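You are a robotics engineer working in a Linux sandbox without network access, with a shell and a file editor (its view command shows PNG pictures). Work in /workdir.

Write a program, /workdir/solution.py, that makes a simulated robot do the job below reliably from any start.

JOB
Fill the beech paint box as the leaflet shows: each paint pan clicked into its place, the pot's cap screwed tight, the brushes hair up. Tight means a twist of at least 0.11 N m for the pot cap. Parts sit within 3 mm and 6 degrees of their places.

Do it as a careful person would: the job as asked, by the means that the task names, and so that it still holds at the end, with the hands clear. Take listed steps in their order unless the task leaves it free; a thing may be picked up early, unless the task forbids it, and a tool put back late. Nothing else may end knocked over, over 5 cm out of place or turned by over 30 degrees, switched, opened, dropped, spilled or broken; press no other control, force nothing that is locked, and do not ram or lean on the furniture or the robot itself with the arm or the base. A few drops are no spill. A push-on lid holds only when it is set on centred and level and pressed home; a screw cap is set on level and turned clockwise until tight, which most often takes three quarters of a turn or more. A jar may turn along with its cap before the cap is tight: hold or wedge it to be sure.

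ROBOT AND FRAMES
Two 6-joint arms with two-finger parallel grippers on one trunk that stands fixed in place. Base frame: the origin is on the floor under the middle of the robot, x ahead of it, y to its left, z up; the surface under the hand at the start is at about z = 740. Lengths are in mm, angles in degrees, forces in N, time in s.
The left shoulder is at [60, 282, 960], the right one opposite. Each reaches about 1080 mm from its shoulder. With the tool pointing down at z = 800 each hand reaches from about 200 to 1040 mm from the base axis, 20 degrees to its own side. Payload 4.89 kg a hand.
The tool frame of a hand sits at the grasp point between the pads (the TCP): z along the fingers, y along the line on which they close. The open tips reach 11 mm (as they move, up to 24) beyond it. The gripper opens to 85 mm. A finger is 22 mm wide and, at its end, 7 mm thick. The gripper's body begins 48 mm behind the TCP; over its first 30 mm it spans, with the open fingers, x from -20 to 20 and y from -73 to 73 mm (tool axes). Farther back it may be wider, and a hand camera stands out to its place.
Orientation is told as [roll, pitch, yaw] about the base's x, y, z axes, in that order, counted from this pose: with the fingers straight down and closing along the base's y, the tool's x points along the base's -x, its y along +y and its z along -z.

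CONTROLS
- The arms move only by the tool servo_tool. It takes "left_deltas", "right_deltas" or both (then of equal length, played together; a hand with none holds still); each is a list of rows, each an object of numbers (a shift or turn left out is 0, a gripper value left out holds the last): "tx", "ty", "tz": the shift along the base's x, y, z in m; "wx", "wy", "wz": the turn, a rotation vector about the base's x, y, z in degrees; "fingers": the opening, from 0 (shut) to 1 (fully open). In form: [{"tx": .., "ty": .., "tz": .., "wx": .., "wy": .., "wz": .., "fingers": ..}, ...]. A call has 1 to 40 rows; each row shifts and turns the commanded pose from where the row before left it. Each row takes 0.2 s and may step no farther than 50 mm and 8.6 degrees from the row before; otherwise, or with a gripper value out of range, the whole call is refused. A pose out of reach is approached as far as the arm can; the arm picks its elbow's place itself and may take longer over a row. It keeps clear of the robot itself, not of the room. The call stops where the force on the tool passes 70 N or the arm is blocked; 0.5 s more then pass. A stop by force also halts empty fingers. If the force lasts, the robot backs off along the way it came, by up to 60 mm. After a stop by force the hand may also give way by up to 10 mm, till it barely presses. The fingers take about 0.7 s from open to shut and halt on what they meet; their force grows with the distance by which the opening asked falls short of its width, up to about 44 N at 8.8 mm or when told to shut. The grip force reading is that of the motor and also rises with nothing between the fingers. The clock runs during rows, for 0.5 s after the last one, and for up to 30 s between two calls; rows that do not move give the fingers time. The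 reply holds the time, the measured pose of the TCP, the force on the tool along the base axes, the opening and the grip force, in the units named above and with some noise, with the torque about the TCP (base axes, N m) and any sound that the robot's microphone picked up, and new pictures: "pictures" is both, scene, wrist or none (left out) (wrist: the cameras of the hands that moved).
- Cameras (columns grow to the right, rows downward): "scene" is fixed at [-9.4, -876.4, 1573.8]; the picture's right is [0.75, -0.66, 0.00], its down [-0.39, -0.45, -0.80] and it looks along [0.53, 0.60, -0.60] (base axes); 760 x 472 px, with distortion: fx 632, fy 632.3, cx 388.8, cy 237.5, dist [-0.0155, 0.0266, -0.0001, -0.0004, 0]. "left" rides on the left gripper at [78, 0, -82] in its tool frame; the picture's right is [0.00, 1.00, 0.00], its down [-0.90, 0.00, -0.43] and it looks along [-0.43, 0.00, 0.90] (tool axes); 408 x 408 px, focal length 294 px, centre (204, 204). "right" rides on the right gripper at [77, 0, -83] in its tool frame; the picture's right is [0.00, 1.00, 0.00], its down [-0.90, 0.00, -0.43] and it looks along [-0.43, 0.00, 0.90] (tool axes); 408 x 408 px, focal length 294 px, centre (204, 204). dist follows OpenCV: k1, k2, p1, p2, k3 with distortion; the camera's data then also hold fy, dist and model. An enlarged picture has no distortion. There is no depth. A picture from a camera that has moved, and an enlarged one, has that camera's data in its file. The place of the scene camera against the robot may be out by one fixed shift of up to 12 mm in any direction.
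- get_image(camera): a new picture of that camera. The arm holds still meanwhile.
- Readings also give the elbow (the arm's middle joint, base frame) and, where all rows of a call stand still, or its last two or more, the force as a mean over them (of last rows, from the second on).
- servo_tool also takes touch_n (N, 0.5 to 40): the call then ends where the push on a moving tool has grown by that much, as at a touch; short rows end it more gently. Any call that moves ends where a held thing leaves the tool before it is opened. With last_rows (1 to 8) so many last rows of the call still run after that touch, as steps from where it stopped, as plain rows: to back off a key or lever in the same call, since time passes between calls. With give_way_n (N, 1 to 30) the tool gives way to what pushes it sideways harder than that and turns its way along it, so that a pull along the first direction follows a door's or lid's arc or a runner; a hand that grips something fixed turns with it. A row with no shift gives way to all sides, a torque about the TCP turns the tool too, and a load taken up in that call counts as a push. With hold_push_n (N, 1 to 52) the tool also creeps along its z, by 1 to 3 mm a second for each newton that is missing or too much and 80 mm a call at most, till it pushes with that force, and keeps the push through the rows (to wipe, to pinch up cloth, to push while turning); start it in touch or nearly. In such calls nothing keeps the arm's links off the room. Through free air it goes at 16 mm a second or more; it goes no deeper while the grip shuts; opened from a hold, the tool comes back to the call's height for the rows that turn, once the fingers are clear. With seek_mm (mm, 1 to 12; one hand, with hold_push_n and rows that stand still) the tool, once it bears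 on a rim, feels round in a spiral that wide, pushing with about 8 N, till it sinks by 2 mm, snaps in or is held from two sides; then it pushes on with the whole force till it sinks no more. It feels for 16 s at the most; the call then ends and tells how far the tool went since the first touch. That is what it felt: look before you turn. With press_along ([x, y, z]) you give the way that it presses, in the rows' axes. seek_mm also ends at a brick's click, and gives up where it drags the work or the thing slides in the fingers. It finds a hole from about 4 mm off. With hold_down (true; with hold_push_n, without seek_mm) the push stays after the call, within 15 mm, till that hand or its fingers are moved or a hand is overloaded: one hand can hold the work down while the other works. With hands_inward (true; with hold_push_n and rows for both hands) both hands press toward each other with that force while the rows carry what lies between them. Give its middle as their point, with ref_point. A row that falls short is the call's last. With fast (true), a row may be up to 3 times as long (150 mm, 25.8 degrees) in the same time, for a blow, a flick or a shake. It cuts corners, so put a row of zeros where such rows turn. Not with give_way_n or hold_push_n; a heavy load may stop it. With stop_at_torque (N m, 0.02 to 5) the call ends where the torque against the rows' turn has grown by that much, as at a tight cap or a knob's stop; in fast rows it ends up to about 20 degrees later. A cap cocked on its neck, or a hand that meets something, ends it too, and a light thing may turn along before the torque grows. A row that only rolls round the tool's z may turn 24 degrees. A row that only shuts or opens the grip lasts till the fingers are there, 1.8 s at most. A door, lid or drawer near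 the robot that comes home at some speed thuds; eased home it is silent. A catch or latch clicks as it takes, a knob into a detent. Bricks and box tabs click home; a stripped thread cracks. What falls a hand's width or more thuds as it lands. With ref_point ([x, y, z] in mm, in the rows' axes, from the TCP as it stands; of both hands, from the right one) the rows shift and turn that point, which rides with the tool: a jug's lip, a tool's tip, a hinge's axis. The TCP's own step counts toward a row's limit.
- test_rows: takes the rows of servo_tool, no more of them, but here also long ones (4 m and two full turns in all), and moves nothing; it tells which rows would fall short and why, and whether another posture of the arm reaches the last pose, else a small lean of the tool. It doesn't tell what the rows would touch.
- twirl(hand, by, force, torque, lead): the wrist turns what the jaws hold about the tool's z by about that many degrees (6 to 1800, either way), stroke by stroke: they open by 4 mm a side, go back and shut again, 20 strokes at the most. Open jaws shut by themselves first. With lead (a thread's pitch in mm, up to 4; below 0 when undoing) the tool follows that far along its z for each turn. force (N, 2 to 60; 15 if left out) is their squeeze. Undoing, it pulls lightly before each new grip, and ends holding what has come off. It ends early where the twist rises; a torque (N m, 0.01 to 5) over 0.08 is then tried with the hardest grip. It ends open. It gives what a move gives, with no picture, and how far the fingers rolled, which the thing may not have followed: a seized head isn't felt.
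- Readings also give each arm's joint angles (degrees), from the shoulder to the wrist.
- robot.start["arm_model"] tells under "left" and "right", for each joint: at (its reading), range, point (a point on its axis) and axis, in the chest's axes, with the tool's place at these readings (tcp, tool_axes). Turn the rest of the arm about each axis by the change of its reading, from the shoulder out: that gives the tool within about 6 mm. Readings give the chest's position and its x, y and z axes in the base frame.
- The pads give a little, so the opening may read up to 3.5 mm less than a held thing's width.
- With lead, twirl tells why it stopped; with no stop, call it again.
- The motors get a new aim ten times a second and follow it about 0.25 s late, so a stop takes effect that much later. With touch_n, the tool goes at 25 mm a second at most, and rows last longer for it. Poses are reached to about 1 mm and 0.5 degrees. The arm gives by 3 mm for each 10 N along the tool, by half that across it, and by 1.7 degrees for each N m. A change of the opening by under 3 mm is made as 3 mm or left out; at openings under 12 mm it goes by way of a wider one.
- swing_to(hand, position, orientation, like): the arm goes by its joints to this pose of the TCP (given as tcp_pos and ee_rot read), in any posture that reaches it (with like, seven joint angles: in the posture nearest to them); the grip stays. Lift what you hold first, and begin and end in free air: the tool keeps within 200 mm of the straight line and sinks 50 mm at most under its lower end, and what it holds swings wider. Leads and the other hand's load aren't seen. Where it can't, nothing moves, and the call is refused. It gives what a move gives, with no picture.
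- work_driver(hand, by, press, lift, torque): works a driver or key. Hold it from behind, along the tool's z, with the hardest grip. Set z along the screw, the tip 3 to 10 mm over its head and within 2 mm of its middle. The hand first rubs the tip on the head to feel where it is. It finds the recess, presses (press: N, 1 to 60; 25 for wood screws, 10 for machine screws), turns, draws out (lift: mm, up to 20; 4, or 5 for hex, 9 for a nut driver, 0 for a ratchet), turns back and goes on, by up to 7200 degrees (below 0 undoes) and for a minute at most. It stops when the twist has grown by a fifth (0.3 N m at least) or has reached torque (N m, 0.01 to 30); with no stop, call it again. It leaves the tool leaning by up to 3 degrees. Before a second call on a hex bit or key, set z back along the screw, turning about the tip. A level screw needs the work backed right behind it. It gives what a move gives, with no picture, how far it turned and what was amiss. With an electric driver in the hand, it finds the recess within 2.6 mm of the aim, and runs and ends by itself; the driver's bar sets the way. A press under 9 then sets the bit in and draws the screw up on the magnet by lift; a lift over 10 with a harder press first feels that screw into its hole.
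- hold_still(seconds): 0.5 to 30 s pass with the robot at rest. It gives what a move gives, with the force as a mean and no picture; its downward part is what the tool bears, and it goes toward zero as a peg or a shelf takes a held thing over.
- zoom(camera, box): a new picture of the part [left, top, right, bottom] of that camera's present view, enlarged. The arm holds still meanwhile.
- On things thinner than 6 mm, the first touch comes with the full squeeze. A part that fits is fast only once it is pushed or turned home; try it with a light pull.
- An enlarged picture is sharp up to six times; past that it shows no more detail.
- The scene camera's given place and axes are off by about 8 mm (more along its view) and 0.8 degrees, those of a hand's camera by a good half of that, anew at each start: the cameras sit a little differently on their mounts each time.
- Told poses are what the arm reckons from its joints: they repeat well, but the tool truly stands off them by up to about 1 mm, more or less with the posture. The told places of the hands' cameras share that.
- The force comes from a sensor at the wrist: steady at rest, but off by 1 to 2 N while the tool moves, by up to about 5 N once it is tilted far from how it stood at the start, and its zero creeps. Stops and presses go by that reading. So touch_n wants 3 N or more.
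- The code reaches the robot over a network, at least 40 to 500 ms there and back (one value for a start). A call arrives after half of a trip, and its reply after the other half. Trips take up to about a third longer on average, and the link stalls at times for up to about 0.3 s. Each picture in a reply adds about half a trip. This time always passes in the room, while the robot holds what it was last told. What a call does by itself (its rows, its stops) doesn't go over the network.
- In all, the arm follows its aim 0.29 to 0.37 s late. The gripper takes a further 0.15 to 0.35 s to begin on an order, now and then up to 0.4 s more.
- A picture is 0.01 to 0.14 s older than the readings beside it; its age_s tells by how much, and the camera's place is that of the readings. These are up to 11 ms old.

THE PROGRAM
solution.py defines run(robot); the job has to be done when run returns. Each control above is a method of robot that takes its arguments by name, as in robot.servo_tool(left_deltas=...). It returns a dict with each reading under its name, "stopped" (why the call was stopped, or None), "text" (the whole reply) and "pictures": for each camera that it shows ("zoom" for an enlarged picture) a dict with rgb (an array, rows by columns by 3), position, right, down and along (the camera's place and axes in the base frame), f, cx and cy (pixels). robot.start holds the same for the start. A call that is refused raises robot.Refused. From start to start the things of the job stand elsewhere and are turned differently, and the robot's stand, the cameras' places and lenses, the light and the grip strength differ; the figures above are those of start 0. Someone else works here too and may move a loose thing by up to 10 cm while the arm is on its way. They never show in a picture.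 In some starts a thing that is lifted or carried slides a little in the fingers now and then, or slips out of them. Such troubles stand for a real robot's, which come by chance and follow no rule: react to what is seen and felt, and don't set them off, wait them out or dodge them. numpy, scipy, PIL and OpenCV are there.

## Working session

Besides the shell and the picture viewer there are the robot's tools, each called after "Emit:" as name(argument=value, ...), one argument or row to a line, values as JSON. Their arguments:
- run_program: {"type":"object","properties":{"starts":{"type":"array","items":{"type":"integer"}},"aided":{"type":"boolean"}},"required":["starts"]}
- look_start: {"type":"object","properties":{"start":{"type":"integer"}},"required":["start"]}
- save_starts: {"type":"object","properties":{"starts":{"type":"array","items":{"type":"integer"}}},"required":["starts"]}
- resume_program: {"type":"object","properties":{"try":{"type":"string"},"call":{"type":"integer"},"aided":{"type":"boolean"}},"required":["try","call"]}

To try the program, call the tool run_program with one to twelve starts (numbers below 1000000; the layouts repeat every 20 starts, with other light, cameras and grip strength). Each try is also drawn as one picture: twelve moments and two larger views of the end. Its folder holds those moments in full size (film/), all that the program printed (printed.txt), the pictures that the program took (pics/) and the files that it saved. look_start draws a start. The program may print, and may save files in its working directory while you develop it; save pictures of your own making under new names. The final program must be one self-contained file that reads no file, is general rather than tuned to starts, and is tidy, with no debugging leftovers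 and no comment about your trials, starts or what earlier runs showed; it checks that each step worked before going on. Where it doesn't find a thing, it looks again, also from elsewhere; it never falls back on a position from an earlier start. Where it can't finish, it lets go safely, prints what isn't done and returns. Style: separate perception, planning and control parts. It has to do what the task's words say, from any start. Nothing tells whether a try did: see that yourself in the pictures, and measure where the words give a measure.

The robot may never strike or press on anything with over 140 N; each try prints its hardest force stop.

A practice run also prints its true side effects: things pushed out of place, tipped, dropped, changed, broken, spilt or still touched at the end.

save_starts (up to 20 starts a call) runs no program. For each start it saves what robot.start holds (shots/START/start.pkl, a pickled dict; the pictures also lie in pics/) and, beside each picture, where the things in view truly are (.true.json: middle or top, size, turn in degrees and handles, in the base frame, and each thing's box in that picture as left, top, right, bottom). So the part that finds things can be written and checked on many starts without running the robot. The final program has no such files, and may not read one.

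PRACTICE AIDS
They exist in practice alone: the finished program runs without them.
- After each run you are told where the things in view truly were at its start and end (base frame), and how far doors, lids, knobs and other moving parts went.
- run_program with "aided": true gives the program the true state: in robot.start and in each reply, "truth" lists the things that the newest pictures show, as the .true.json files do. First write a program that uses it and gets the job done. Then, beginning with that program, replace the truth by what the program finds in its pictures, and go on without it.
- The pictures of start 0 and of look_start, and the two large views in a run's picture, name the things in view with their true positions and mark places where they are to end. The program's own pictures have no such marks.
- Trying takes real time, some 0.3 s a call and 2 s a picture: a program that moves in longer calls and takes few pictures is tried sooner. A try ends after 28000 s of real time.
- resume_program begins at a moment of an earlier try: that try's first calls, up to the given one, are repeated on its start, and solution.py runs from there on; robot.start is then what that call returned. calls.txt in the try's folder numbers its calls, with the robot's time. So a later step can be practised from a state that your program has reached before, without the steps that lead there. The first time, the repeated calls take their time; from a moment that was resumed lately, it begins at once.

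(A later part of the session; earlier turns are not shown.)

```bash
cd /workdir; cat dev/p0*.py dev/p1*.py
```

```text
"""Fill the beech paint box as its leaflet shows.

The file has four parts: geometry (frames, solids, the known shapes of the things),
perception (pictures to poses), planning (poses to safe arm motions) and control
(the robot calls, and the job itself).  Lengths are in mm and angles in degrees.
"""
from copy import copy
from dataclasses import dataclass, field, replace
from functools import cached_property, lru_cache, partial
from itertools import chain, combinations, product
from operator import attrgetter, itemgetter

import cv2
import numpy as np
from numpy.lib.stride_tricks import sliding_window_view
from scipy.optimize import least_squares, linear_sum_assignment
from scipy.spatial import ConvexHull
from scipy.spatial.transform import Rotation, Slerp

# ======================================================================================
# Geometry
# ======================================================================================

X, Y, Z = np.eye(3)
FINGERS_DOWN = np.diag([-1.0, 1.0, -1.0])
first = itemgetter(0)


def rot(vector):
    """The rotation matrix of a rotation vector in degrees."""
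    return cv2.Rodrigues(np.radians(np.asarray(vector, float)))[0]


def rotvec(matrix):
    """The rotation vector, in degrees, of a rotation matrix or a pose."""
    return Rotation.from_matrix(matrix[:3, :3]).as_rotvec(degrees=True)


def frame(position=(0, 0, 0), rotation=np.eye(3)):
    pose = np.eye(4)
    pose[:3, :3], pose[:3, 3] = rotation, position
    return pose


def level(position, yaw=0.0):
    return frame(position, rot(Z * yaw))


def turned(vector):
    return frame(rotation=rot(vector))


def shifted(pose, by):
    """The pose moved along the base's axes."""
    return frame(by) @ pose


def swivelled(pose, pivot, turn):
    """The pose turned about a point, by a rotation vector along the base's axes."""
    return frame(pivot, rot(turn)) @ shifted(pose, -pivot)


def inverse(pose):
    return frame(-pose[:3, :3].T @ pose[:3, 3], pose[:3, :3].T)


def apply(pose, points):
    return np.asarray(points, float) @ pose[:3, :3].T + pose[:3, 3]


def norm(vectors):
    return np.linalg.norm(vectors, axis=-1)


def unit(vectors):
    return vectors / (norm(vectors)[..., None] + 1e-12)


def yaw_of(pose):
    return np.degrees(np.arctan2(pose[1, 0], pose[0, 0]))


def angle_between(a, b):
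    return np.degrees(np.arccos(np.clip(unit(a) @ unit(b), -1, 1)))


def apart(a, b):
    """The level distance between two poses."""
    return norm(a[:2, 3] - b[:2, 3])


def alike(a, b, distance, angle):
    """Whether two poses differ by less than that."""
    return norm(a[:3, 3] - b[:3, 3]) < distance and norm(rotvec(a @ inverse(b))) < angle


def turn_between(a, b):
    """The least turn that takes one direction to another."""
    return unit(np.cross(a, b)) * angle_between(a, b)


def tilt_of(pose):
    return angle_between(pose[:3, 2], Z)


def upward(pose):
    """The axis of a pose's own frame that points up most."""
    axis = np.argmax(abs(pose[2, :3]))
    return np.eye(3)[axis] * np.sign(pose[2, axis])


def block(x, y, z):
    """The corners of a block with these spans."""
    return np.array(list(product(x, y, z)), float)


def rectangle(x, y, z):
    return block(x, y, [z])[[0, 2, 3, 1]]


def circle(radius, z, centre=(0, 0), count=40):
    angles = np.linspace(0, 2 * np.pi, count, endpoint=False)
    return np.c_[radius * np.cos(angles), radius * np.sin(angles), 0 * angles] + [*centre, z]


def lathe(*profile, count=40):
    """The corners of a round solid, from (radius, z) pairs."""
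    return np.vstack([circle(radius, z, count=count) for radius, z in profile])


class Solid:
    """A convex solid, with the edges that a camera can see on it.

    Its outline always counts as an edge; its sharp edges count if it has creases.
    Marks are closed lines on its top or bottom, like the rim of a pocket.
    """

    def __init__(self, corners, marks=(), creases=False, rounding=0.0, step=2.0):
        self.corners = np.asarray(corners, float)
        self.marks, self.creases, self.rounding, self.step = marks, creases, rounding, step
        self.planes = np.unique(ConvexHull(self.corners).equations.round(4), axis=0)
        self.centre = (self.corners.min(0) + self.corners.max(0)) / 2
        self.radius = norm(self.corners - self.centre).max()

    def distance(self, points):
        """How far the points lie outside at least; below zero they are inside."""
        if len(points) > 5000:
            return np.concatenate([self.distance(half) for half in np.array_split(points, 2)])
        return (points @ self.planes[:, :3].T + self.planes[:, 3]).max(-1)

    def hides(self, eye, points, margin):
        """Which points the solid, grown by the margin, hides from the eye."""
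        hidden = np.zeros(len(points), bool)
        rays = points - eye
        near = norm(np.cross(unit(rays), self.centre - eye)) < self.radius + 2 * abs(margin)
        rate = rays[near] @ self.planes[:, :3].T + 1e-9
        reach = (margin - self.planes[:, :3] @ eye - self.planes[:, 3]) / rate
        enters = np.where(rate < 0, reach, 0).max(1)
        leaves = np.where(rate > 0, reach, 1).min(1)
        hidden[near] = enters < np.minimum(leaves, 1)
        return hidden

    @cached_property
    def edges(self):
        """Rows of point, direction, the two faces' normals, length and whether it is sharp."""
        corners = self.corners
        if self.rounding:
            ball = unit(block(*[range(-2, 3)] * 3))
            inner = corners - self.rounding * np.sign(corners - self.centre)
            corners = (inner[:, None] + self.rounding * ball).reshape(-1, 3)
        hull, lines = ConvexHull(corners), []
        normals = hull.equations[:, :3]
        for face, neighbours in enumerate(hull.neighbors):
            for opposite, other in enumerate(neighbours):
                cosine = normals[face] @ normals[other]
                if other > face and cosine < 0.9999:
                    a, b = corners[np.delete(hull.simplices[face], opposite)]
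                    lines.append((a, b, normals[face], normals[other],
                                  self.creases and cosine < 0.5))
        for mark in self.marks:
            normal = Z * np.sign(mark[0, 2] - self.centre[2])
            lines += [(a, b, normal, normal, True) for a, b in zip(mark, np.roll(mark, 1, 0))]
        rows = []
        for a, b, face, other, sharp in lines:
            count = int(np.ceil(norm(b - a) / self.step))
            rows += [[*(a + (b - a) * (i + 0.5) / count), *unit(b - a), *face, *other,
                      norm(b - a) / count, sharp] for i in range(count)]
        return np.array(rows)


@dataclass(eq=False)
class Shape:
    """Solids in a frame whose origin lies under the middle of the upright thing."""
    kind: str
    solids: list
    period: float = 360     # it looks the same when turned by this about its z; 0 if round
    face: np.ndarray = None  # points that show its colour
    grasp: np.ndarray = None  # where it is taken, if not by its middle
    spare: float = 7.0      # how much wider than it the fingers open to let it go

    @cached_property
    def corners(self):
        return np.vstack([solid.corners for solid in self.solids])

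    @cached_property
    def centre(self):
        return (self.corners.min(0) + self.corners.max(0)) / 2

    @cached_property
    def size(self):
        return np.ptp(self.corners, axis=0)

    @cached_property
    def radius(self):
        return norm(self.corners - self.centre).max()

    @property
    def slender(self):
        return bool(self.size[2] > 5 * self.size[0])

    def middle(self, pose):
        return apply(pose, self.centre)

    def lowest(self, pose):
        return apply(pose, self.corners)[:, 2].min()

    def lowered(self, pose, height):
        """The pose moved up or down until its lowest point is at this height."""
        return shifted(pose, Z * (height - self.lowest(pose)))

    def bottom(self, up):
        """How far its lowest point lies along this direction of its own frame."""
        return (self.corners @ up).min()

    def resting(self, up, position, yaw):
        """Its pose on a level surface, with this direction of its own frame up."""
        tip_over = np.cross(up, Z) if abs(up[2]) < 0.5 else X
        pose = level(position, yaw) @ turned(tip_over * angle_between(up, Z))
        return pose @ frame(-self.centre + up * (self.centre @ up - self.bottom(up)))

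    def overturned(self, pose):
        """The poses in which its main solid fills about the same space with another side up."""
        centre = self.solids[0].centre
        return [pose @ swivelled(frame(), centre, axis * angle)
                for axis in (X, Y) for angle in (90, 180, 270)]

    def settled(self, pose):
        """The pose with a round thing's x turned up, and made level if it nearly is."""
        if not self.period:
            pose = pose @ turned(Z * np.degrees(np.arctan2(pose[2, 1], pose[2, 0])))
        up = pose[:3, :3] @ upward(pose)
        if np.radians(angle_between(up, Z)) * self.radius < 1.2:
            pose = swivelled(pose, self.middle(pose), turn_between(up, Z))
        return pose


def both(half):
    return -half, half


def patch(x, y, z):
    return block(np.linspace(*x, 7), np.linspace(*y, 7), [z])


def brush_shape(kind, tip):
    handle = Solid(lathe((2.8, 0), (4.2, 3), (4.35, 50), (3.9, 87.5), count=24))
    ferrule = Solid(lathe((3.7, 87.5), (3.35, 110), count=16))
    hair = Solid(lathe((3.35, 110), (4.05, 115.3), *tip, count=12))
    face = lathe(*[(1.0, z) for z in range(10, 85, 4)], count=3)
    return Shape(kind, [handle, ferrule, hair], 0, face, Z * 52)


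def easel(front, half_width):
    foot = block((front, 520), both(half_width), [0])
    return Solid(np.vstack([foot, block((front + 135, 520), both(half_width), [265])]), step=20)


BOARD_TOP = 20.0
BOX = Shape("paint box", [
    Solid(block(both(125), both(76.5), (0, BOARD_TOP)), creases=True, step=3, marks=[
        rectangle((-25.94, 17.74), (48.75, 68.32), BOARD_TOP),
        rectangle((64.23, 101.76), (15.81, 53.24), BOARD_TOP),
        circle(24.88, BOARD_TOP, (83.02, -35.57))]),
    Solid(block((-114.0, 25.25), (-7.83, 28.89), (BOARD_TOP, 24))),
    Solid(block((-114.0, 25.25), (-62.87, -26.23), (BOARD_TOP, 24))),
    Solid(block((-120.93, -42.32), (46.71, 72.34), (BOARD_TOP, 46)), creases=True, marks=[
        circle(5.24, 46, (x, 59.64), 24) for x in (-103.16, -60.16)])])
PAN = Shape("pan", [Solid(block(both(9.4), both(14.95), (0.1, 9.9)), creases=True, step=1.2,
                          marks=[rectangle(both(7.95), both(13.5), 10)])],
            180, patch(both(5), both(10), 10))
ERASER = Shape("eraser", [Solid(block(both(21), both(9), (0, 16)), rounding=2)],
               180, patch(both(17), both(6), 16), spare=4.0)
DISH = Shape("dish", [Solid(lathe((24, 0), (24, 17), count=60), creases=True, marks=[
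    circle(21, 17, count=60)])], 0, circle(22.5, 17))
POT = Shape("pot", [Solid(block(both(18), both(18), (0, 34)), rounding=1.9),
                    Solid(lathe((13.6, 34), (13.6, 44)), creases=True, marks=[circle(10.3, 44)])],
            90, circle(12, 44), Z * 22)
CAP = Shape("cap", [Solid(lathe((17.1, 0), (17.1, 12.8), (16.1, 14)), creases=True, marks=[
    circle(16.7, 13.5), circle(14.1, 0)])], 0, patch(both(9), both(9), 14))
RED_BRUSH = brush_shape("red brush", [(2.6, 124.2), (0.4, 131)])
GREEN_BRUSH = brush_shape("green brush", [(3.7, 128.2)])
LEAFLET = Shape("leaflet", [easel(0, 212), easel(225, 330)])
BRUSH_REST = Shape("brush rest", [Solid(block((x - 5.5, x + 5.5), both(16), (0, 20)))
                                  for x in (25, 80)])
BRUSH_HEIGHT = 16.0
RESTING_UPS = {PAN: (Z, -Z, X, Y), ERASER: (Z, X), DISH: (Z, -Z, X), POT: (Z, -Z, X),
               CAP: (Z, -Z, X), RED_BRUSH: (X,), GREEN_BRUSH: (X,)}
TRUNK = Shape("trunk", [Solid(lathe((130, 0), (130, 1500), count=12))])
OPEN = 85.0


def tip_reach(gap):
    """How far the finger tips reach beyond the TCP."""
    return np.interp(gap, [0, 8, 17, 30, 38.4, 47.2, 59.2, OPEN],
                     [23.9, 24.2, 24.1, 23.6, 22.6, 21.5, 19.2, 10.8])


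@lru_cache(None)
def hand_shape(gap):
    """What a hand's camera sees of it, in the tool frame; the finger tips come first."""
    inner, tip = gap / 2, tip_reach(gap)
    finger = [(11, (inner, inner + 7.5), (tip - 37.5, tip)),
              (7, (inner, inner + 13.5), (tip - 40, tip - 6.5)),
              (14, (inner, inner + 32), (tip - 58, tip - 40)),
              (18, (min(inner, 10), max(inner + 33, 65)), (-92, tip - 50))]
    blocks = [block(both(x), side * np.array(y), z) for x, y, z in finger for side in (1, -1)]
    palm = block(both(20), both(42), (-95, -47))
    return Shape("hand", [Solid(corners) for corners in blocks + [palm]])


WRIST = [block((-54, -30), both(16), (-123, -79)), block((45, 101), both(16), (-123, -79))]


PAN_SHELL = (-0.05, 0.0, 0.1)


@dataclass(eq=False)
class Thing:
    name: str
    shape: Shape
    tint: tuple             # greenness, warmth and brightness against the table
    home: np.ndarray        # its pose in the frame of the box, or of its base
    depth: float            # how far above its home it meets the rim of its seat
    proud: float = 0.0      # how far above its home it stands until it is clicked or screwed in
    base: "Thing" = None    # the thing that it goes on
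    pose: np.ndarray = None
    lost: bool = True       # its pose, if any, is only where it was last
    fast: bool = False      # clicked in or screwed tight
    done: bool = False

    @property
    def entered(self):
        """Under this height above its home it is inside its seat."""
        return (self.proud + self.depth) / 2 + 1


def things_in_order():
    """The leaflet's parts in the order of its steps."""
    paints = {"yellow": (0.47, 1.42, -0.22), "orange": (-0.04, 1.34, -0.38),
              "red": (-0.64, 1.09, -0.62), "pink": (-0.52, 0.33, -0.02),
              "purple": (-0.60, -0.32, -0.47), "blue": (-0.31, -0.99, -0.55),
              "teal": (0.35, -0.97, -0.38), "green": (0.53, 0.0, -0.64),
              "beige": (0.05, 0.63, -0.07), "brown": (-0.16, 0.61, -0.71),
              "grey": (-0.07, -0.11, -0.20), "black": (-0.07, -0.03, -0.95)}
    slots = [(-44.38 + 22.8 * (k - 2.5), y, 21) for y in (10.53, -44.55) for k in range(6)]
    pans = [Thing(name + " pan", PAN, tint, frame(slot), 3, 1.7)
            for (name, tint), slot in zip(paints.items(), slots)]
    pot = Thing("pot", POT, (-0.04, -0.11, 0.24), frame((83.0, 34.52, 8)), 12)
    return pans + [
        Thing("eraser", ERASER, (-0.29, 0.38, -0.03), frame((-4.1, 58.53, 15)), 5),
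        Thing("dish", DISH, (-0.05, 0.01, 0.21), frame((83.02, -35.57, 15)), 5),
        pot,
        Thing("cap", CAP, (-0.04, -0.68, -0.21), frame(35 * Z), 9, 5, pot),
        Thing("red brush", RED_BRUSH, (-0.55, 0.9, -0.65), frame((-103.16, 59.64, 24)), 22),
        Thing("green brush", GREEN_BRUSH, (0.35, -0.35, -0.7), frame((-60.16, 59.64, 24)), 22)]


@dataclass
class World:
    """What is known to stand on the table."""
    things: list
    table: float = 740.0
    box: np.ndarray = None
    box_doubt: float = 0.0      # how far the box may have been moved since it was seen
    leaflet: np.ndarray = None
    brush_rests: dict = field(default_factory=dict)

    def move_box(self, pose):
        for thing in self.things:
            if thing.done:
                thing.pose = pose @ inverse(self.box) @ thing.pose
        self.box, self.box_doubt = pose, 0.0

    def record(self, thing, pose):
        """Notes where a thing lies; a brush that lies high and level has its rest under it."""
        thing.pose, thing.lost = pose, False
        if thing.shape.slender and abs(pose[2, 2]) < 0.06 \
                and abs(pose[2, 3] - self.table - BRUSH_HEIGHT) < 4:
            self.brush_rests[thing.name] = level(
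                (*pose[:2, 3], self.table), np.degrees(np.arctan2(pose[1, 2], pose[0, 2])))

    def home(self, thing, like=None):
        """The thing's place, turned about its z as like the given pose as may be."""
        home = (thing.base.pose if thing.base else self.box) @ thing.home
        if like is None:
            return home
        yaw, period = yaw_of(inverse(home) @ like), thing.shape.period
        return home @ turned(Z * (period * round(yaw / period) if period else yaw))

    def off_home(self, thing, pose):
        """How far aside from its place the thing's middle is, how far above, how far turned."""
        miss = inverse(self.home(thing, pose)) @ pose
        shift = thing.shape.middle(miss) - thing.shape.centre
        return norm(shift[:2]), shift[2], norm(rotvec(miss))

    def on_seat(self, thing, pose):
        """Whether this pose is the thing's place, but for the last press or turn."""
        aside, above, turn = self.off_home(thing, pose)
        return aside < 2.4 and turn < 6 and above < (thing.entered if thing.proud else 3)

    def at_home(self, thing, pose):
        """Whether this pose is the thing's place, all the way down."""
        return self.on_seat(thing, pose) and not (thing.proud and self.off_home(thing, pose)[1] > 1.2)

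    def near_home(self, thing):
        return self.off_home(thing, thing.pose)[0] < 30

    def in_hole(self, thing, pose):
        """Whether this is the pose of a brush with its foot in its hole, upright or not."""
        foot = inverse(self.home(thing)) @ pose
        return thing.shape.slender and norm(foot[:3, 3]) < 4 and tilt_of(foot) < 10

    def stances(self, thing):
        """The poses that a thing may have in its place; a brush has room to lean."""
        home, leans = self.home(thing, thing.pose), [0 * Z]
        if thing.shape.slender:
            leans += [*circle(2.8, 0, count=8), *circle(4.6, 0, count=14)]
        return [swivelled(home, apply(home, 10 * Z), lean) for lean in leans]

    def parts(self, *without):
        return [(thing.shape, thing.pose, 1.0) for thing in self.things
                if thing.pose is not None and thing not in without]

    def fixtures(self):
        """The box, the leaflet and the brush rest, which runs on between the two brushes."""
        rests = list(self.brush_rests.values())
        rests += [shifted(a, (b - a)[:3, 3] / 2) for a, b in combinations(rests, 2)
                  if apart(a, b) < 60]
        bodies = [(BOX, self.box, 0.0), (LEAFLET, self.leaflet, 8.0)]
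        return [body for body in bodies if body[1] is not None] \
            + [(BRUSH_REST, pose, 0.5) for pose in rests]

    def lost_things(self):
        return [thing for thing in self.things if thing.lost]

    def known_bodies(self):
        """What explains a patch in a picture."""
        bodies = self.parts(*self.lost_things()) + self.fixtures()
        return [(shape, pose, 5.0) for shape, pose, _ in bodies]

    def obstacles(self, *without):
        return self.parts(*without) + self.fixtures() + [(TRUNK, frame(), 0.0)]

    def screens(self, thing):
        """What may hide the thing from a camera."""
        return self.parts(thing, *self.lost_things()) + [(BOX, self.box, -0.5)]

    def distances(self, points, bodies, limit=30.0):
        """How far each point lies from the table and the bodies, up to the limit."""
        least = np.minimum(points[:, 2] - self.table, limit)
        for shape, pose, margin in bodies:
            near = norm(points - shape.middle(pose)) < shape.radius + margin + least
            if near.any():
                local = apply(inverse(pose), points[near])
                for solid in shape.solids:
                    least[near] = np.minimum(least[near], solid.distance(local) - margin)
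        return least

    def room(self, points, margins, bodies):
        """By how much, up to 30, the points keep more than their margins from everything."""
        return (self.distances(points, bodies, margins + 30) - margins).min()
```

```bash
cd /workdir; cat dev/p2*.py
```

```text
# ======================================================================================
# Perception
# ======================================================================================

def camera_pose(data):
    axes = np.array([data["right"], data["down"], data["along"]]).T
    return frame(data["position"], Rotation.from_matrix(axes).as_matrix())


@dataclass
class Eye:
    """A hand camera: its told place on the tool, and how it truly differs from that."""
    mount: np.ndarray
    error: np.ndarray = field(default_factory=frame)
    scale: float = 1.0
    doubt: float = 8.0      # how far off the hand may seem in its pictures
    middle: float = 0.0     # where along the tool's y it sees the middle between the fingers
    table_tint: np.ndarray = None


class Picture:
    def __init__(self, data, eye, gap):
        self.rgb = np.asarray(data["rgb"])
        self.eye, self.gap, self.told = eye, gap, camera_pose(data)
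        self.told_focus, self.centre = data["f"], np.array([data["cx"], data["cy"]]) - 0.5
        self.tool = self.told @ inverse(eye.mount)
        self.size = np.array(self.rgb.shape[1::-1])

    @property
    def pose(self):
        return self.told @ self.eye.error

    @property
    def focus(self):
        return self.told_focus * self.eye.scale

    @property
    def hand(self):
        """The hand in view; what lies between its fingers is left free."""
        return hand_shape(round(self.gap + 4.5)), self.tool, self.eye.doubt

    def seen_from(self, tool, gap):
        """The same camera at another pose of the tool, to tell what would be in view."""
        view = copy(self)
        view.tool, view.told, view.gap = tool, tool @ self.eye.mount, gap
        return view

    def project(self, points):
        local = apply(inverse(self.pose), points)
        return local[..., :2] / np.maximum(local[..., 2:], 1) * self.focus + self.centre

    def rays(self, pixels):
        across = (np.asarray(pixels, float) - self.centre) / self.focus
        return np.concatenate([across, np.ones_like(across[..., :1])], -1) @ self.pose[:3, :3].T

    def ground(self, pixels, height):
        """The points at this height that the pixels show."""
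        rays, eye = self.rays(pixels), self.pose[:3, 3]
        return eye + rays * (height - eye[2]) / np.minimum(rays[..., 2:], -1e-3)

    def density(self, point):
        """Pixels for each mm at this point."""
        return self.focus / apply(inverse(self.pose), point)[..., 2]

    def contains(self, pixels, border=0):
        return ((pixels >= border) & (pixels <= self.size - 1 - border)).all(-1)

    def blurred(self, sigma):
        return blur(self, round(2 * np.log2(max(sigma, 0.7))))

    def covered(self, bodies):
        """The mask of the pixels that these (shape, pose, margin) may cover."""
        mask = np.zeros(self.rgb.shape[:2], np.uint8)
        for shape, pose, margin in bodies:
            for solid in shape.solids:
                grown = solid.corners + margin * np.sign(solid.corners - solid.centre)
                points = apply(pose, grown)
                if apply(inverse(self.pose), points)[:, 2].max() > 40:
                    outline = cv2.convexHull(self.project(points).round().astype(np.int32))
                    cv2.fillConvexPoly(mask, outline, 1)
        return mask > 0


@lru_cache(24)
def blur(picture, half_octaves):
    return cv2.GaussianBlur(np.float32(picture.rgb), (0, 0), 2 ** (half_octaves / 2))


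def sample(image, pixels):
    pixels = np.asarray(pixels, np.float32)
    return cv2.remap(image, pixels[..., 0], pixels[..., 1], cv2.INTER_LINEAR,
                     borderMode=cv2.BORDER_REPLICATE)


# ---- Fitting a known shape to the edges in pictures ------------------------------------

def hidden(camera, points, bodies):
    """Which points the bodies, each (shape, pose, margin), hide from a camera at that place."""
    result = np.zeros(len(points), bool)
    for shape, pose, margin in bodies:
        back = inverse(pose)
        eye, local = apply(back, camera), apply(back, points)
        if norm(np.cross(unit(local - eye), shape.centre - eye)).min(initial=1e9) \
                < shape.radius + 2 * margin:
            for solid in shape.solids:
                result |= solid.hides(eye, local, margin)
    return result


def visible_edges(picture, shape, pose, bodies=()):
    """The shape's edge points in view: in its own frame, with their pixels, normals, lengths."""
    eye, parts = apply(inverse(pose), picture.pose[:3, 3]), []
    for solid in shape.solids:
        edges = solid.edges
        rays = eye - edges[:, :3]
        facing = [(rays * edges[:, k:k + 3]).sum(1) > 0 for k in (6, 9)]
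        edges = edges[(facing[0] != facing[1]) | (facing[0] & (edges[:, 13] > 0))]
        for other in shape.solids:
            if other is not solid:
                edges = edges[~other.hides(eye, edges[:, :3], -0.1)]
        parts.append(edges)
    edges = np.vstack(parts)
    edges = edges[picture.contains(picture.project(apply(pose, edges[:, :3])), 4)]
    edges = edges[~hidden(picture.pose[:3, 3], apply(pose, edges[:, :3]), bodies)]
    points = apply(pose, edges[:, :3])
    pixels = picture.project(points)
    along = picture.project(points + 0.1 * edges[:, 3:6] @ pose[:3, :3].T) - pixels
    lengths = edges[:, 12] * norm(along) / (0.1 * picture.density(points))
    return edges[:, :3], pixels, unit(along)[:, ::-1] * [1, -1], lengths


@dataclass
class Matches:
    """Edge points of a shape, and the lines in a picture on which they were found."""
    picture: Picture
    points: np.ndarray
    pixels: np.ndarray
    normals: np.ndarray
    weights: np.ndarray
    length: float

    def misses(self, pose):
        """How far, in mm, the points lie from their lines."""
        points = apply(pose, self.points)
        offsets = ((self.picture.project(points) - self.pixels) * self.normals).sum(1)
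        return offsets / self.picture.density(points)

    def slopes(self, pose, pivot):
        """How the misses change with a shift and with a turn about the pivot."""
        camera, points = self.picture.pose, apply(pose, self.points)
        local = apply(inverse(camera), points)
        depth = -(local[:, :2] * self.normals).sum(1) / local[:, 2]
        shift = np.c_[self.normals, depth] @ camera[:3, :3].T
        return np.c_[shift, np.radians(np.cross(points - pivot, shift))]


def match_edges(picture, shape, pose, radius, bodies):
    """Looks across each edge, up to the radius, for the clearest step in colour."""
    points, pixels, normals, lengths = visible_edges(picture, shape, pose, bodies)
    if len(points) == 0:
        return Matches(picture, points, pixels, normals, lengths, 0.0)
    reach = max(2.5, radius * np.median(picture.density(apply(pose, points))))
    count = int(np.clip(reach / 0.6, 5, 12))
    spacing = reach / count
    offsets = np.arange(-count - 1, count + 2) * spacing
    line = pixels[:, None] + normals[:, None] * offsets[:, None]
    beside = (normals[:, ::-1] * [1, -1])[:, None] * max(1.2, spacing)
    image = picture.blurred(0.8 * spacing)
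    profile = sum(sample(image, line + k * beside) for k in (-1, 0, 1)) / 3
    steps = norm(profile[:, 2:] - profile[:, :-2])
    peaks = (steps[:, 1:-1] >= steps[:, :-2]) & (steps[:, 1:-1] > steps[:, 2:])
    nearness = np.exp(-(offsets[2:-2] / reach) ** 2)
    best = (np.sqrt(steps[:, 1:-1]) * peaks * nearness).argmax(1)
    rows = np.arange(len(points))
    before, peak, after = (steps[rows, best + k] for k in range(3))
    found = offsets[best + 2] + spacing * np.clip(
        0.5 * (after - before) / np.maximum(2 * peak - before - after, 1e-6), -1, 1)
    contrast = peak / (profile[rows, best + 2].mean(1) + 25)
    weights = lengths * peaks[rows, best] * np.clip((contrast - 0.02) / 0.05, 0, 1)
    return Matches(picture, points, pixels + normals * found[:, None], normals, weights,
                   lengths.sum())


@dataclass
class Fit:
    pose: np.ndarray
    matches: list
    tolerance: float

    @property
    def length(self):
        """The length of the edges in view."""
        return sum(each.length for each in self.matches)

    @property
    def support(self):
        """The share of the edges in view that the pictures bear out within the tolerance."""
        return sum(each.weights @ (abs(each.misses(self.pose)) < self.tolerance)
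                   for each in self.matches) / (self.length + 10)


def fit(pictures, shape, pose, radii, spread, bodies=(), prior=None, axes=np.eye(3)):
    """Fits a pose to the pictures' edges.

    The spread tells how far it may lie from the prior: three shifts and three turns,
    along the given axes.
    """
    prior = pose if prior is None else prior
    stiffness = np.kron(np.eye(2), axes.T) / np.array(spread)[:, None]
    matches = []
    for radius in radii:
        matches = [match_edges(picture, shape, pose, radius, [picture.hand, *bodies])
                   for picture in pictures]
        weights = np.concatenate([each.weights for each in matches])
        for tolerance in (0.6 * radius, 0.3 * radius, 0.2 * radius):
            pivot = shape.middle(pose)
            misses = np.concatenate([each.misses(pose) for each in matches])
            slopes = np.vstack([each.slopes(pose, pivot) for each in matches])
            trust = weights / (1 + (misses / tolerance) ** 2) ** 2 / (0.7 * radius) ** 2
            drift = np.r_[pivot - shape.middle(prior), rotvec(pose @ inverse(prior))]
            step = -np.linalg.solve(
                slopes.T @ (slopes * trust[:, None]) + stiffness.T @ stiffness,
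                slopes.T @ (misses * trust) + stiffness.T @ stiffness @ drift)
            pose = shifted(swivelled(pose, pivot, step[3:]), step[:3])
    return Fit(pose, matches, 0.6 * radii[-1])


class Clues:
    """Maps of a picture over which a shape can be slid by up to the reach.

    The first twelve show edges, by their direction; the given layers follow them.
    """

    def __init__(self, picture, point, cell, reach, layers=()):
        self.picture = picture
        self.scale = min(1.0, 1 / (cell * picture.density(point)))
        self.span = int(np.ceil(reach * picture.density(point) * self.scale))
        image = np.log(self.shrunk(picture.blurred(0.6 / self.scale)) + 20)
        dx, dy = (cv2.Sobel(image, cv2.CV_32F, k, 1 - k, scale=0.25) for k in (1, 0))
        across = np.array([norm(dx * np.cos(angle) + dy * np.sin(angle))
                           for angle in np.arange(12) * np.pi / 12])
        edges = np.maximum(across - 1.5 * np.roll(across, 6, 0), 0)
        maps = np.float32([*(edges / (edges + 0.12)), *map(self.shrunk, layers)])
        maps = np.pad(maps, [(0, 0)] + [(self.span + 1, self.span + 1)] * 2)
        self.windows = sliding_window_view(maps, (2 * self.span + 1,) * 2, (1, 2))

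    def shrunk(self, image):
        return cv2.resize(image, None, fx=self.scale, fy=self.scale)

    def sums(self, layers, pixels, weights):
        """For each shift, the weighted sum of what the layers show at the shifted pixels."""
        columns, rows = ((pixels + 0.5) * self.scale + 0.5).round().astype(int).T
        return np.tensordot(np.float32(weights), self.windows[layers, rows, columns], 1)

    def edge_scores(self, shape, pose, bodies=()):
        _, pixels, normals, lengths = visible_edges(self.picture, shape, pose, bodies)
        bins = np.round(np.arctan2(normals[:, 1], normals[:, 0]) * 12 / np.pi).astype(int) % 12
        return self.sums(bins, pixels, lengths / (lengths.sum() + 10))

    def layer_scores(self, layer, points):
        pixels = self.picture.project(points)
        pixels = pixels[self.picture.contains(pixels, 4)]
        return self.sums(12 + layer, pixels, np.full(len(pixels), 1 / len(points)))

    def shifts(self, point, places):
        """The rows and columns of the scores that take the point to these places."""
        moves = (self.picture.project(places) - self.picture.project(point)) * self.scale
        return tuple(np.clip(moves.round().astype(int) + self.span, 0, 2 * self.span).T[::-1])


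def search(picture, shape, poses, reach, cell, bodies=()):
    """The score and the pose whose edges fit best when shifted across the view."""
    clues = Clues(picture, shape.middle(poses[0]), cell, reach)
    scores, pose = max(((clues.edge_scores(shape, pose, [picture.hand, *bodies]), pose)
                        for pose in poses), key=lambda option: option[0].max())
    shift = np.array(np.unravel_index(scores.argmax(), scores.shape))[::-1] - clues.span
    shift = shift / clues.scale / picture.density(shape.middle(pose))
    return scores.max(), shifted(pose, picture.pose[:3, :2] @ shift)


def finger_middle(pictures):
    """Where along the tool's y the pictures show the middle between the open fingers."""
    shifts, sides = [], []
    for picture in pictures:
        tool, tips = picture.tool, Shape("tips", hand_shape(round(picture.gap)).solids[:2])
        matches = match_edges(picture, tips, tool, 2.5, [])
        slopes = matches.slopes(tool, tool[:3, 3])[:, :3] @ tool[:3, 1]
        inner = (abs(slopes) > 0.8) & (abs(matches.points[:, 1]) < picture.gap / 2 + 3) \
            & (matches.weights > 0)
        shifts.extend(-matches.misses(tool)[inner] / slopes[inner])
        sides.extend(matches.points[inner, 1] > 0)
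    return np.mean([np.median(np.compress(np.equal(sides, side), shifts)) for side in (0, 1)])


def agreed_matches(result):
    """The fit's matches, without those that it doesn't bear out."""
    return [replace(each, weights=each.weights * (abs(each.misses(result.pose)) < 0.3))
            for each in result.matches]


def calibrate(eye, views, box, height_doubt):
    """Finds the camera's true mounting and focus from views of the box, each a list of matches.

    The arm stands a little off its told pose in each view.  Returns the box's pose, and by
    how many times the usual amount the views disagree.
    """
    spread = np.r_[4, 4, 8, 0.7, 0.7, 0.7, 0.7, 30, 30, height_doubt, 0.15, 0.15, 10,
                   np.tile([0.5, 0.5, 0.5, 0.1, 0.1, 0.1], len(views))]

    def misses(values):
        eye.error, eye.scale = frame(values[:3], rot(values[3:6])), 1 + values[6] / 100
        result = [values / spread]
        for view, slack in zip(views, values[13:].reshape(-1, 6)):
            tool = view[0].picture.tool
            pose = (tool @ frame(slack[:3], rot(slack[3:])) @ inverse(tool)
                    @ box @ frame(values[7:10], rot(values[10:13])))
            result += [each.misses(pose) * np.sqrt(each.weights) / 1.5 for each in view]
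        return np.concatenate(result)

    values = least_squares(misses, np.zeros(len(spread))).x
    disagreement = abs(misses(values)[13:len(spread)]).max()
    return box @ frame(values[7:10], rot(values[10:13])), disagreement
```

```bash
cd /workdir; cat dev/p3*.py
```

```text
# ---- Colours -----------------------------------------------------------------------------

def tints(picture):
    """Greenness, warmth and brightness; shadows change only the last."""
    red, green, blue = np.moveaxis(np.log(picture.blurred(1.2) + 6), -1, 0)
    return np.stack([green - (red + blue) / 2, red - blue, (red + green + blue) / 3], -1)


def tint_near(tint, guess, within):
    """The middle of the lit tints that lie this near to the guess; the guess, if they are few."""
    near = (abs(tint[..., :2] - guess[:2]) < within).all(-1) & (tint[..., 2] > np.log(55))
    return np.median(tint[near], axis=0) if near.mean() > 0.08 else guess


def table_tint(pictures):
    """The tint that prevails in one camera's views of the whole table."""
    tint = np.vstack([tints(picture)[~picture.covered([picture.hand])] for picture in pictures])
    guess = np.zeros(3)
    for within in (0.5, (0.03, 0.25), (0.02, 0.2), (0.02, 0.2)):
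        guess = tint_near(tint, guess, within)
    return guess


@lru_cache(16)
def against_table(picture):
    tint = tints(picture)
    return np.float32(tint - tint_near(tint, picture.eye.table_tint, (0.02, 0.2)))


def bare_table(tint):
    return (abs(tint[..., 0]) < 0.03) & (abs(tint[..., 1]) < 0.2) & (tint[..., 2] > -1.2)


def bare_wood(tint):
    return (abs(tint[..., 0]) < 0.07) & (tint[..., 1] > 0.38) & (tint[..., 1] < 1.3)


def has_hue(seen, tint):
    seen, tint = seen[..., :2], np.array(tint[:2])
    return (unit(seen) @ unit(tint) > 0.94) & (norm(seen) > 0.45 * norm(tint))


def tints_at(picture, points):
    return sample(against_table(picture), picture.project(points)[None])[0]


def colour_of(picture, shape, pose):
    """The tint of the shape's face, against the table right around it."""
    around = np.vstack([circle(shape.radius + extra, 0) for extra in (8, 14)])
    ring = tints_at(picture, around + shape.middle(pose))
    ring = ring[bare_table(ring)]
    table = np.median(ring, axis=0) if len(ring) > 8 else np.zeros(3)
    return np.median(tints_at(picture, apply(pose, shape.face)), axis=0) - table


def colour_gap(seen, tint, shading=0.22):
    """How unlike two tints are; strong colours vary more from camera to camera."""
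    strength = norm(tint[:2])
    return norm((seen - np.array(tint)) / [0.04 + 0.09 * strength, 0.09 + 0.1 * strength, shading])


def likeness(seen, tint):
    """From 0 to 1, how well what is seen could be this tint, in light or shade."""
    return np.float32(1 / (1 + (colour_gap(seen, tint, 0.35) / 3) ** 4))


def coloured_points(picture, shape, pose):
    """Points that show the thing's colour, and whether that is the white of a pan's shell."""
    shell = shape is PAN and angle_between(pose[:3, 2], picture.pose[:3, 3] - pose[:3, 3]) > 70
    return apply(pose, shape.face - 5 * Z * shell), shell


def has_its_colour(pictures, world, thing, pose):
    """Whether the thing's colour shows at this pose; in its place, only a pan's has to."""
    if thing.shape is not PAN and alike(pose, world.home(thing, pose), 8, 8):
        return True
    shares = []
    for picture in pictures:
        points, shell = coloured_points(picture, thing.shape, pose)
        shown = picture.contains(picture.project(points)) \
            & ~hidden(picture.pose[:3, 3], points, world.screens(thing))
        if shown.any():
            seen = tints_at(picture, points[shown])
            shares.append(likeness(seen, PAN_SHELL if shell else thing.tint).mean())
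    return bool(shares) and np.median(shares) > 0.4


# ---- Finding the things as they were laid out --------------------------------------------

def match_from_above(pictures, probes, yaws, table, cell=4.0):
    """The score and the level pose at which most probes hit.

    A probe is a test on a picture's tints, points of one height that should pass it,
    and its weight.
    """
    xs, ys = np.arange(200, 1150, cell), np.arange(-750, 750, cell)
    views = [(picture, against_table(picture), ~picture.covered([picture.hand]))
             for picture in pictures]
    maps, pad = [], int(300 / cell)
    for test, points, _ in probes:
        grid = np.stack(np.broadcast_arrays(xs[:, None], ys, table + points[0, 2]), -1)
        votes, seen = 0, 1e-3
        for picture, tint, clear in views:
            pixels = picture.project(grid)
            valid = picture.contains(pixels) * sample(np.float32(clear), pixels)
            votes = votes + valid * (2 * sample(np.float32(test(tint)), pixels) - 1)
            seen = seen + valid
        maps.append(np.pad(np.float32(votes / seen), pad))
    best = (-np.inf, None)
    for yaw in yaws:
        score = np.zeros((len(xs), len(ys)), np.float32)
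        for votes, (_, points, weight) in zip(maps, probes):
            offsets = (points @ rot(Z * yaw).T / cell).round().astype(int) + pad
            score += sum(votes[i:i + len(xs), j:j + len(ys)] for i, j, _ in offsets) \
                * np.float32(weight / len(points))
        score = cv2.GaussianBlur(score, (0, 0), 1)
        if score.max() > best[0]:
            i, j = np.unravel_index(score.argmax(), score.shape)
            best = score.max(), level([xs[i], ys[j], table], yaw)
    return best


def find_box(pictures, table):
    along, across = np.linspace(-120, 120, 13), np.linspace(-71, 71, 7)
    rim = np.vstack([block(along, both(71), [BOARD_TOP]), block(both(120), across, [BOARD_TOP]),
                     block((45, 115), across, [BOARD_TOP])])
    around = np.vstack([block(along, both(90), [10]), block(both(138), across, [10])])
    trays = block(np.linspace(-108, 19, 7), (-57, -32, -2, 23), [24])
    probes = [(bare_wood, rim, 0.5), (bare_table, around, 0.25),
              (lambda tint: ~bare_wood(tint) & ~bare_table(tint), trays, 0.25)]
    score, pose = match_from_above(pictures, probes, np.arange(0, 360, 5), table)
    log('find_box', round(score, 2), P6(pose))
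    return pose if score > 0.4 else None


def box_from_afar(picture, world):
    """The box's pose in a picture; until the camera is calibrated, its distance is in doubt."""
    steps = int(0.4 * picture.eye.doubt)
    poses = [shifted(world.box @ turned(Z * yaw), picture.pose[:3, 2] * 8 * step)
             for yaw in range(-6, 7, 2) for step in range(-steps, steps + 1)]
    pose = search(picture, BOX, poses, 30, 2.5)[1]
    return fit([picture], BOX, pose, (5, 4, 3, 2), (15, 15, 8, 1, 1, 4), world.parts()).pose


def find_leaflet(pictures, table):
    width = np.linspace(-195, 195, 14)
    probes = [(bare_table, block((-6, -14), width, [0]), 0.25),
              (bare_table, block([4], width, [6]), -0.25)]
    for rise in (20, 60, 100):
        probes.append((bare_table, block([rise * 0.51], (-204, -190, 190, 204), [rise]), -0.08))
        probes.append((bare_table, block([rise * 0.51], (-230, -216, 216, 230), [rise]), 0.08))
    score, pose = match_from_above(pictures, probes, np.arange(-40, 41, 1.5), table)
    log('find_leaflet', round(score, 2), P6(pose))
    return pose if score > 0.5 else None


def strange_spots(picture, table, bodies):
    """The middles and sizes of the patches on the table that the bodies don't explain."""
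    plain = bare_table(against_table(picture))
    known = picture.covered(bodies)
    hand = picture.covered([picture.hand])
    strange = np.uint8(~plain & ~known & ~hand)
    strange = cv2.morphologyEx(strange, cv2.MORPH_OPEN, np.ones((3, 3)))
    strange = cv2.morphologyEx(strange, cv2.MORPH_CLOSE, np.ones((3, 3)))
    cut_off = cv2.dilate(np.uint8(hand), np.ones((5, 5)), borderValue=1) > 0
    count, labels = cv2.connectedComponents(strange)
    for label in range(1, count):
        spot = labels == label
        points = picture.ground(np.argwhere(spot)[:, ::-1], table + 10)
        middle, radius = cv2.minEnclosingCircle(np.float32(points[:, :2]))
        if 9 < radius < 100 and not (spot & cut_off).any():
            yield np.array([*middle, table + 10]), 2 * radius


@dataclass
class Sighting:
    shape: Shape
    pose: np.ndarray
    quality: float
    tint: np.ndarray

    @property
    def body(self):
        """What it explains in a picture; a brush has its rest around it."""
        return self.shape, self.pose, 22.0 if self.shape.slender else 5.0


def sighting(picture, shape, poses, reach, spread, bodies=(), cell=0.7):
    """Looks for the shape at the height of these poses, give or take the reach."""
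    score, pose = search(picture, shape, poses, reach, cell, bodies)
    middle, height = shape.middle(pose), shape.middle(poses[0])[2]
    pose = shifted(pose, picture.ground(picture.project(middle), height) - middle)
    result = fit([picture], shape, pose, cell * np.array([2, 1.4, 1]), spread, bodies)
    return Sighting(shape, result.pose, (score + result.support) / 2,
                    colour_of(picture, shape, result.pose))


def recognise(picture, spot, shapes, table):
    """What may stand upright at the spot; the shape that fits best comes first."""
    found = []
    for shape in shapes:
        place = picture.ground(picture.project(spot), table + shape.centre[2])
        poses = [level((*place[:2], table), yaw) for yaw in range(0, shape.period or 1, 6)]
        found.append(sighting(picture, shape, poses, 13, (8, 8, 1, 0.3, 0.3, 8)))
    return sorted(found, key=lambda each: -each.quality)


def long_patches(picture, tint, height, bodies):
    """The middles and yaws of the patches of this tint that are shaped like a brush's handle."""
    painted = has_hue(against_table(picture), tint) & ~picture.covered([picture.hand, *bodies])
    count, labels = cv2.connectedComponents(
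        cv2.morphologyEx(np.uint8(painted), cv2.MORPH_CLOSE, np.ones((3, 3))))
    for label in range(1, count):
        points = picture.ground(np.argwhere(labels == label)[:, ::-1], height)
        if len(points) > 40:
            _, spread, axes = np.linalg.svd(points - points.mean(0), full_matrices=False)
            if 55 < np.ptp(points @ axes[0]) < 125 and spread[0] > 4 * spread[1]:
                yield points.mean(0), np.degrees(np.arctan2(axes[0, 1], axes[0, 0]))


def recognise_brush(picture, brush, middle, yaw):
    """The brush along this line; its coloured handle tells which way it points."""
    found = []
    for way in (0, 180):
        poses = [level(middle, yaw + way + turn) @ turned(Y * 90) @ frame(-44 * Z)
                 for turn in range(-8, 9, 2)]
        seen = sighting(picture, brush.shape, poses, 16, (8, 8, 1, 1, 1, 5))
        along = np.arange(2, 126, 2)
        painted = has_hue(tints_at(picture, apply(seen.pose, np.outer(along, Z))), brush.tint)
        found.append((seen.quality + (painted == (along < 88)).mean(), seen))
    return max(found, key=first)[1]


def assign(sightings, things):
    """Pairs things with the sightings that have their shape and colour."""
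    costs = np.full((len(things), len(sightings)), 4.0)
    for (i, thing), (j, seen) in product(enumerate(things), enumerate(sightings)):
        if seen.shape is thing.shape:
            costs[i, j] = min(colour_gap(seen.tint, thing.tint), 4)
    return [(things[i], sightings[j])
            for i, j in zip(*linear_sum_assignment(costs)) if costs[i, j] < 4]


# ---- Finding a thing that may lie anyhow, in pictures from several sides -----------------

def judge(pictures, world, thing, pose, radii, turn=8.0, par=0.5):
    """Fits the pose, and weighs the edges that speak for it against those that don't.

    In the weighing each picture may stand a little off, as the arm does.
    """
    shape, screens = thing.shape, world.screens(thing)
    pose = fit(pictures, shape, pose, radii, (4, 4, 4, turn, turn, turn), screens).pose
    views = [fit([picture], shape, pose, radii[-2:], (0.3, 0.3, 0.3, 0.1, 0.1, 0.1), screens)
             for picture in pictures]
    evidence = sum(view.length * (view.support - par) for view in views)
    if evidence > 0 and par == 0.5: log('  judge', thing.name, round(evidence), 'support', np.array([v.support for v in views]), 'length', round(sum(v.length for v in views)), thing.shape.middle(pose), 'up', pose[2, :3])
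    return evidence * has_its_colour(pictures, world, thing, pose), pose


class Locator:
    """Tries a thing in all the poses in which it may have come to rest."""

    def __init__(self, pictures, world, thing, middle, cell):
        self.pictures, self.world, self.thing, self.cell = pictures, world, thing, cell
        self.clues = [Clues(picture, middle, cell, 48, [
            likeness(against_table(picture), tint) for tint in (thing.tint, PAN_SHELL)])
            for picture in pictures]

    def placer(self, middle, reach, rise):
        """A function from a rotation to the score and pose of its best place near the middle."""
        world, shape = self.world, self.thing.shape
        across = np.arange(-reach, reach, self.cell)
        places = middle + np.stack(np.meshgrid(
            across, across, np.arange(-rise, rise, 1.5 * self.cell)), -1).reshape(-1, 3)
        clear = world.distances(places, world.parts(self.thing))
        places, clear = places[clear > 2], clear[clear > 2]
        clear = np.minimum(clear, world.distances(places, world.fixtures()))
        places, clear = places[clear > -1], clear[clear > -1]
        shifts = [clues.shifts(middle, places) for clues in self.clues]

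        def place(rotation):
            pose = frame(middle, rotation) @ frame(-shape.centre)
            under = middle[2] - shape.lowest(pose)
            scores = np.zeros(len(places), np.float32)
            for clues, shift in zip(self.clues, shifts):
                points, shell = coloured_points(clues.picture, shape, pose)
                scores += (clues.edge_scores(shape, pose)
                           + 0.4 * clues.layer_scores(int(shell), points))[shift]
            scores *= (places[:, 2] - under > world.table - 2) & (clear < under + 14)
            if not scores.any():
                return 0.0, pose
            return scores.max(), shifted(pose, places[scores.argmax()] - middle)

        return place

    def guesses(self, middle, reach):
        """The likeliest level poses within the reach."""
        shape, found = self.thing.shape, []
        step = min(8.0, np.degrees(4 / shape.radius))
        offsets = np.arange(-(reach // 50), reach // 50 + 1) * 50
        for tile in block(offsets, offsets, [0]):
            if norm(tile) <= reach + 10:
                place = self.placer(np.r_[(middle + tile)[:2], self.world.table + 28], 25, 26)
                for up in RESTING_UPS[shape]:
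                    yaws = np.arange(0, (shape.period or 1) if up[2] else 360, step)
                    found.append(max((place(shape.resting(up, (0, 0, 0), yaw)[:3, :3])
                                      for yaw in yaws), key=first))
        return [pose for _, pose in sorted(found, key=first)[-8:]]

    def tilted(self, pose):
        """The best pose near this one, however it may be propped up."""
        place = self.placer(self.thing.shape.middle(pose), 9, 12)
        for turns in (block(range(-36, 37, 12), range(-36, 37, 12), [0]),
                      block(*[(-6, 0, 6)] * 3), block(*[(-3, 0, 3)] * 3)):
            _, pose = max((place(rot(turn) @ pose[:3, :3]) for turn in turns), key=first)
        return pose


def locate(pictures, world, thing, middle, reach):
    """The thing's pose, if the pictures show it within the reach of the point; else None."""
    cell = max(0.7, 1.8 / pictures[0].density(middle))
    locator = Locator(pictures, world, thing, middle, cell)
    poses = locator.guesses(middle, reach)
    poses += [locator.tilted(pose) for pose in poses] + world.stances(thing)
    weigh = partial(judge, pictures, world, thing, radii=cell * np.array([2.5, 1.7, 1.2, 0.8]))
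    best = max(map(weigh, poses), key=first)
    twins = [] if thing.shape is ERASER else thing.shape.overturned(best[1])
    evidence, pose = max([best, *map(weigh, twins)], key=first)
    log('locate', thing.name, 'evidence', round(evidence), thing.shape.middle(pose), 'up', pose[2, :3])
    return thing.shape.settled(pose) if evidence > 35 else None


def pose_at_home(pictures, world, thing):
    """The pose at which the pictures show the thing at its place; None if they don't."""
    radii = (3, 2, 1.2, 0.8) if thing.shape.slender else (1.2, 0.9, 0.7)
    evidence, pose = max((judge(pictures, world, thing, pose, radii, 1.5, 0.4)
                          for pose in world.stances(thing)), key=first)
    log('at_home', thing.name, round(evidence), np.array(world.off_home(thing, pose)))
    return pose if evidence > 0 else None
```

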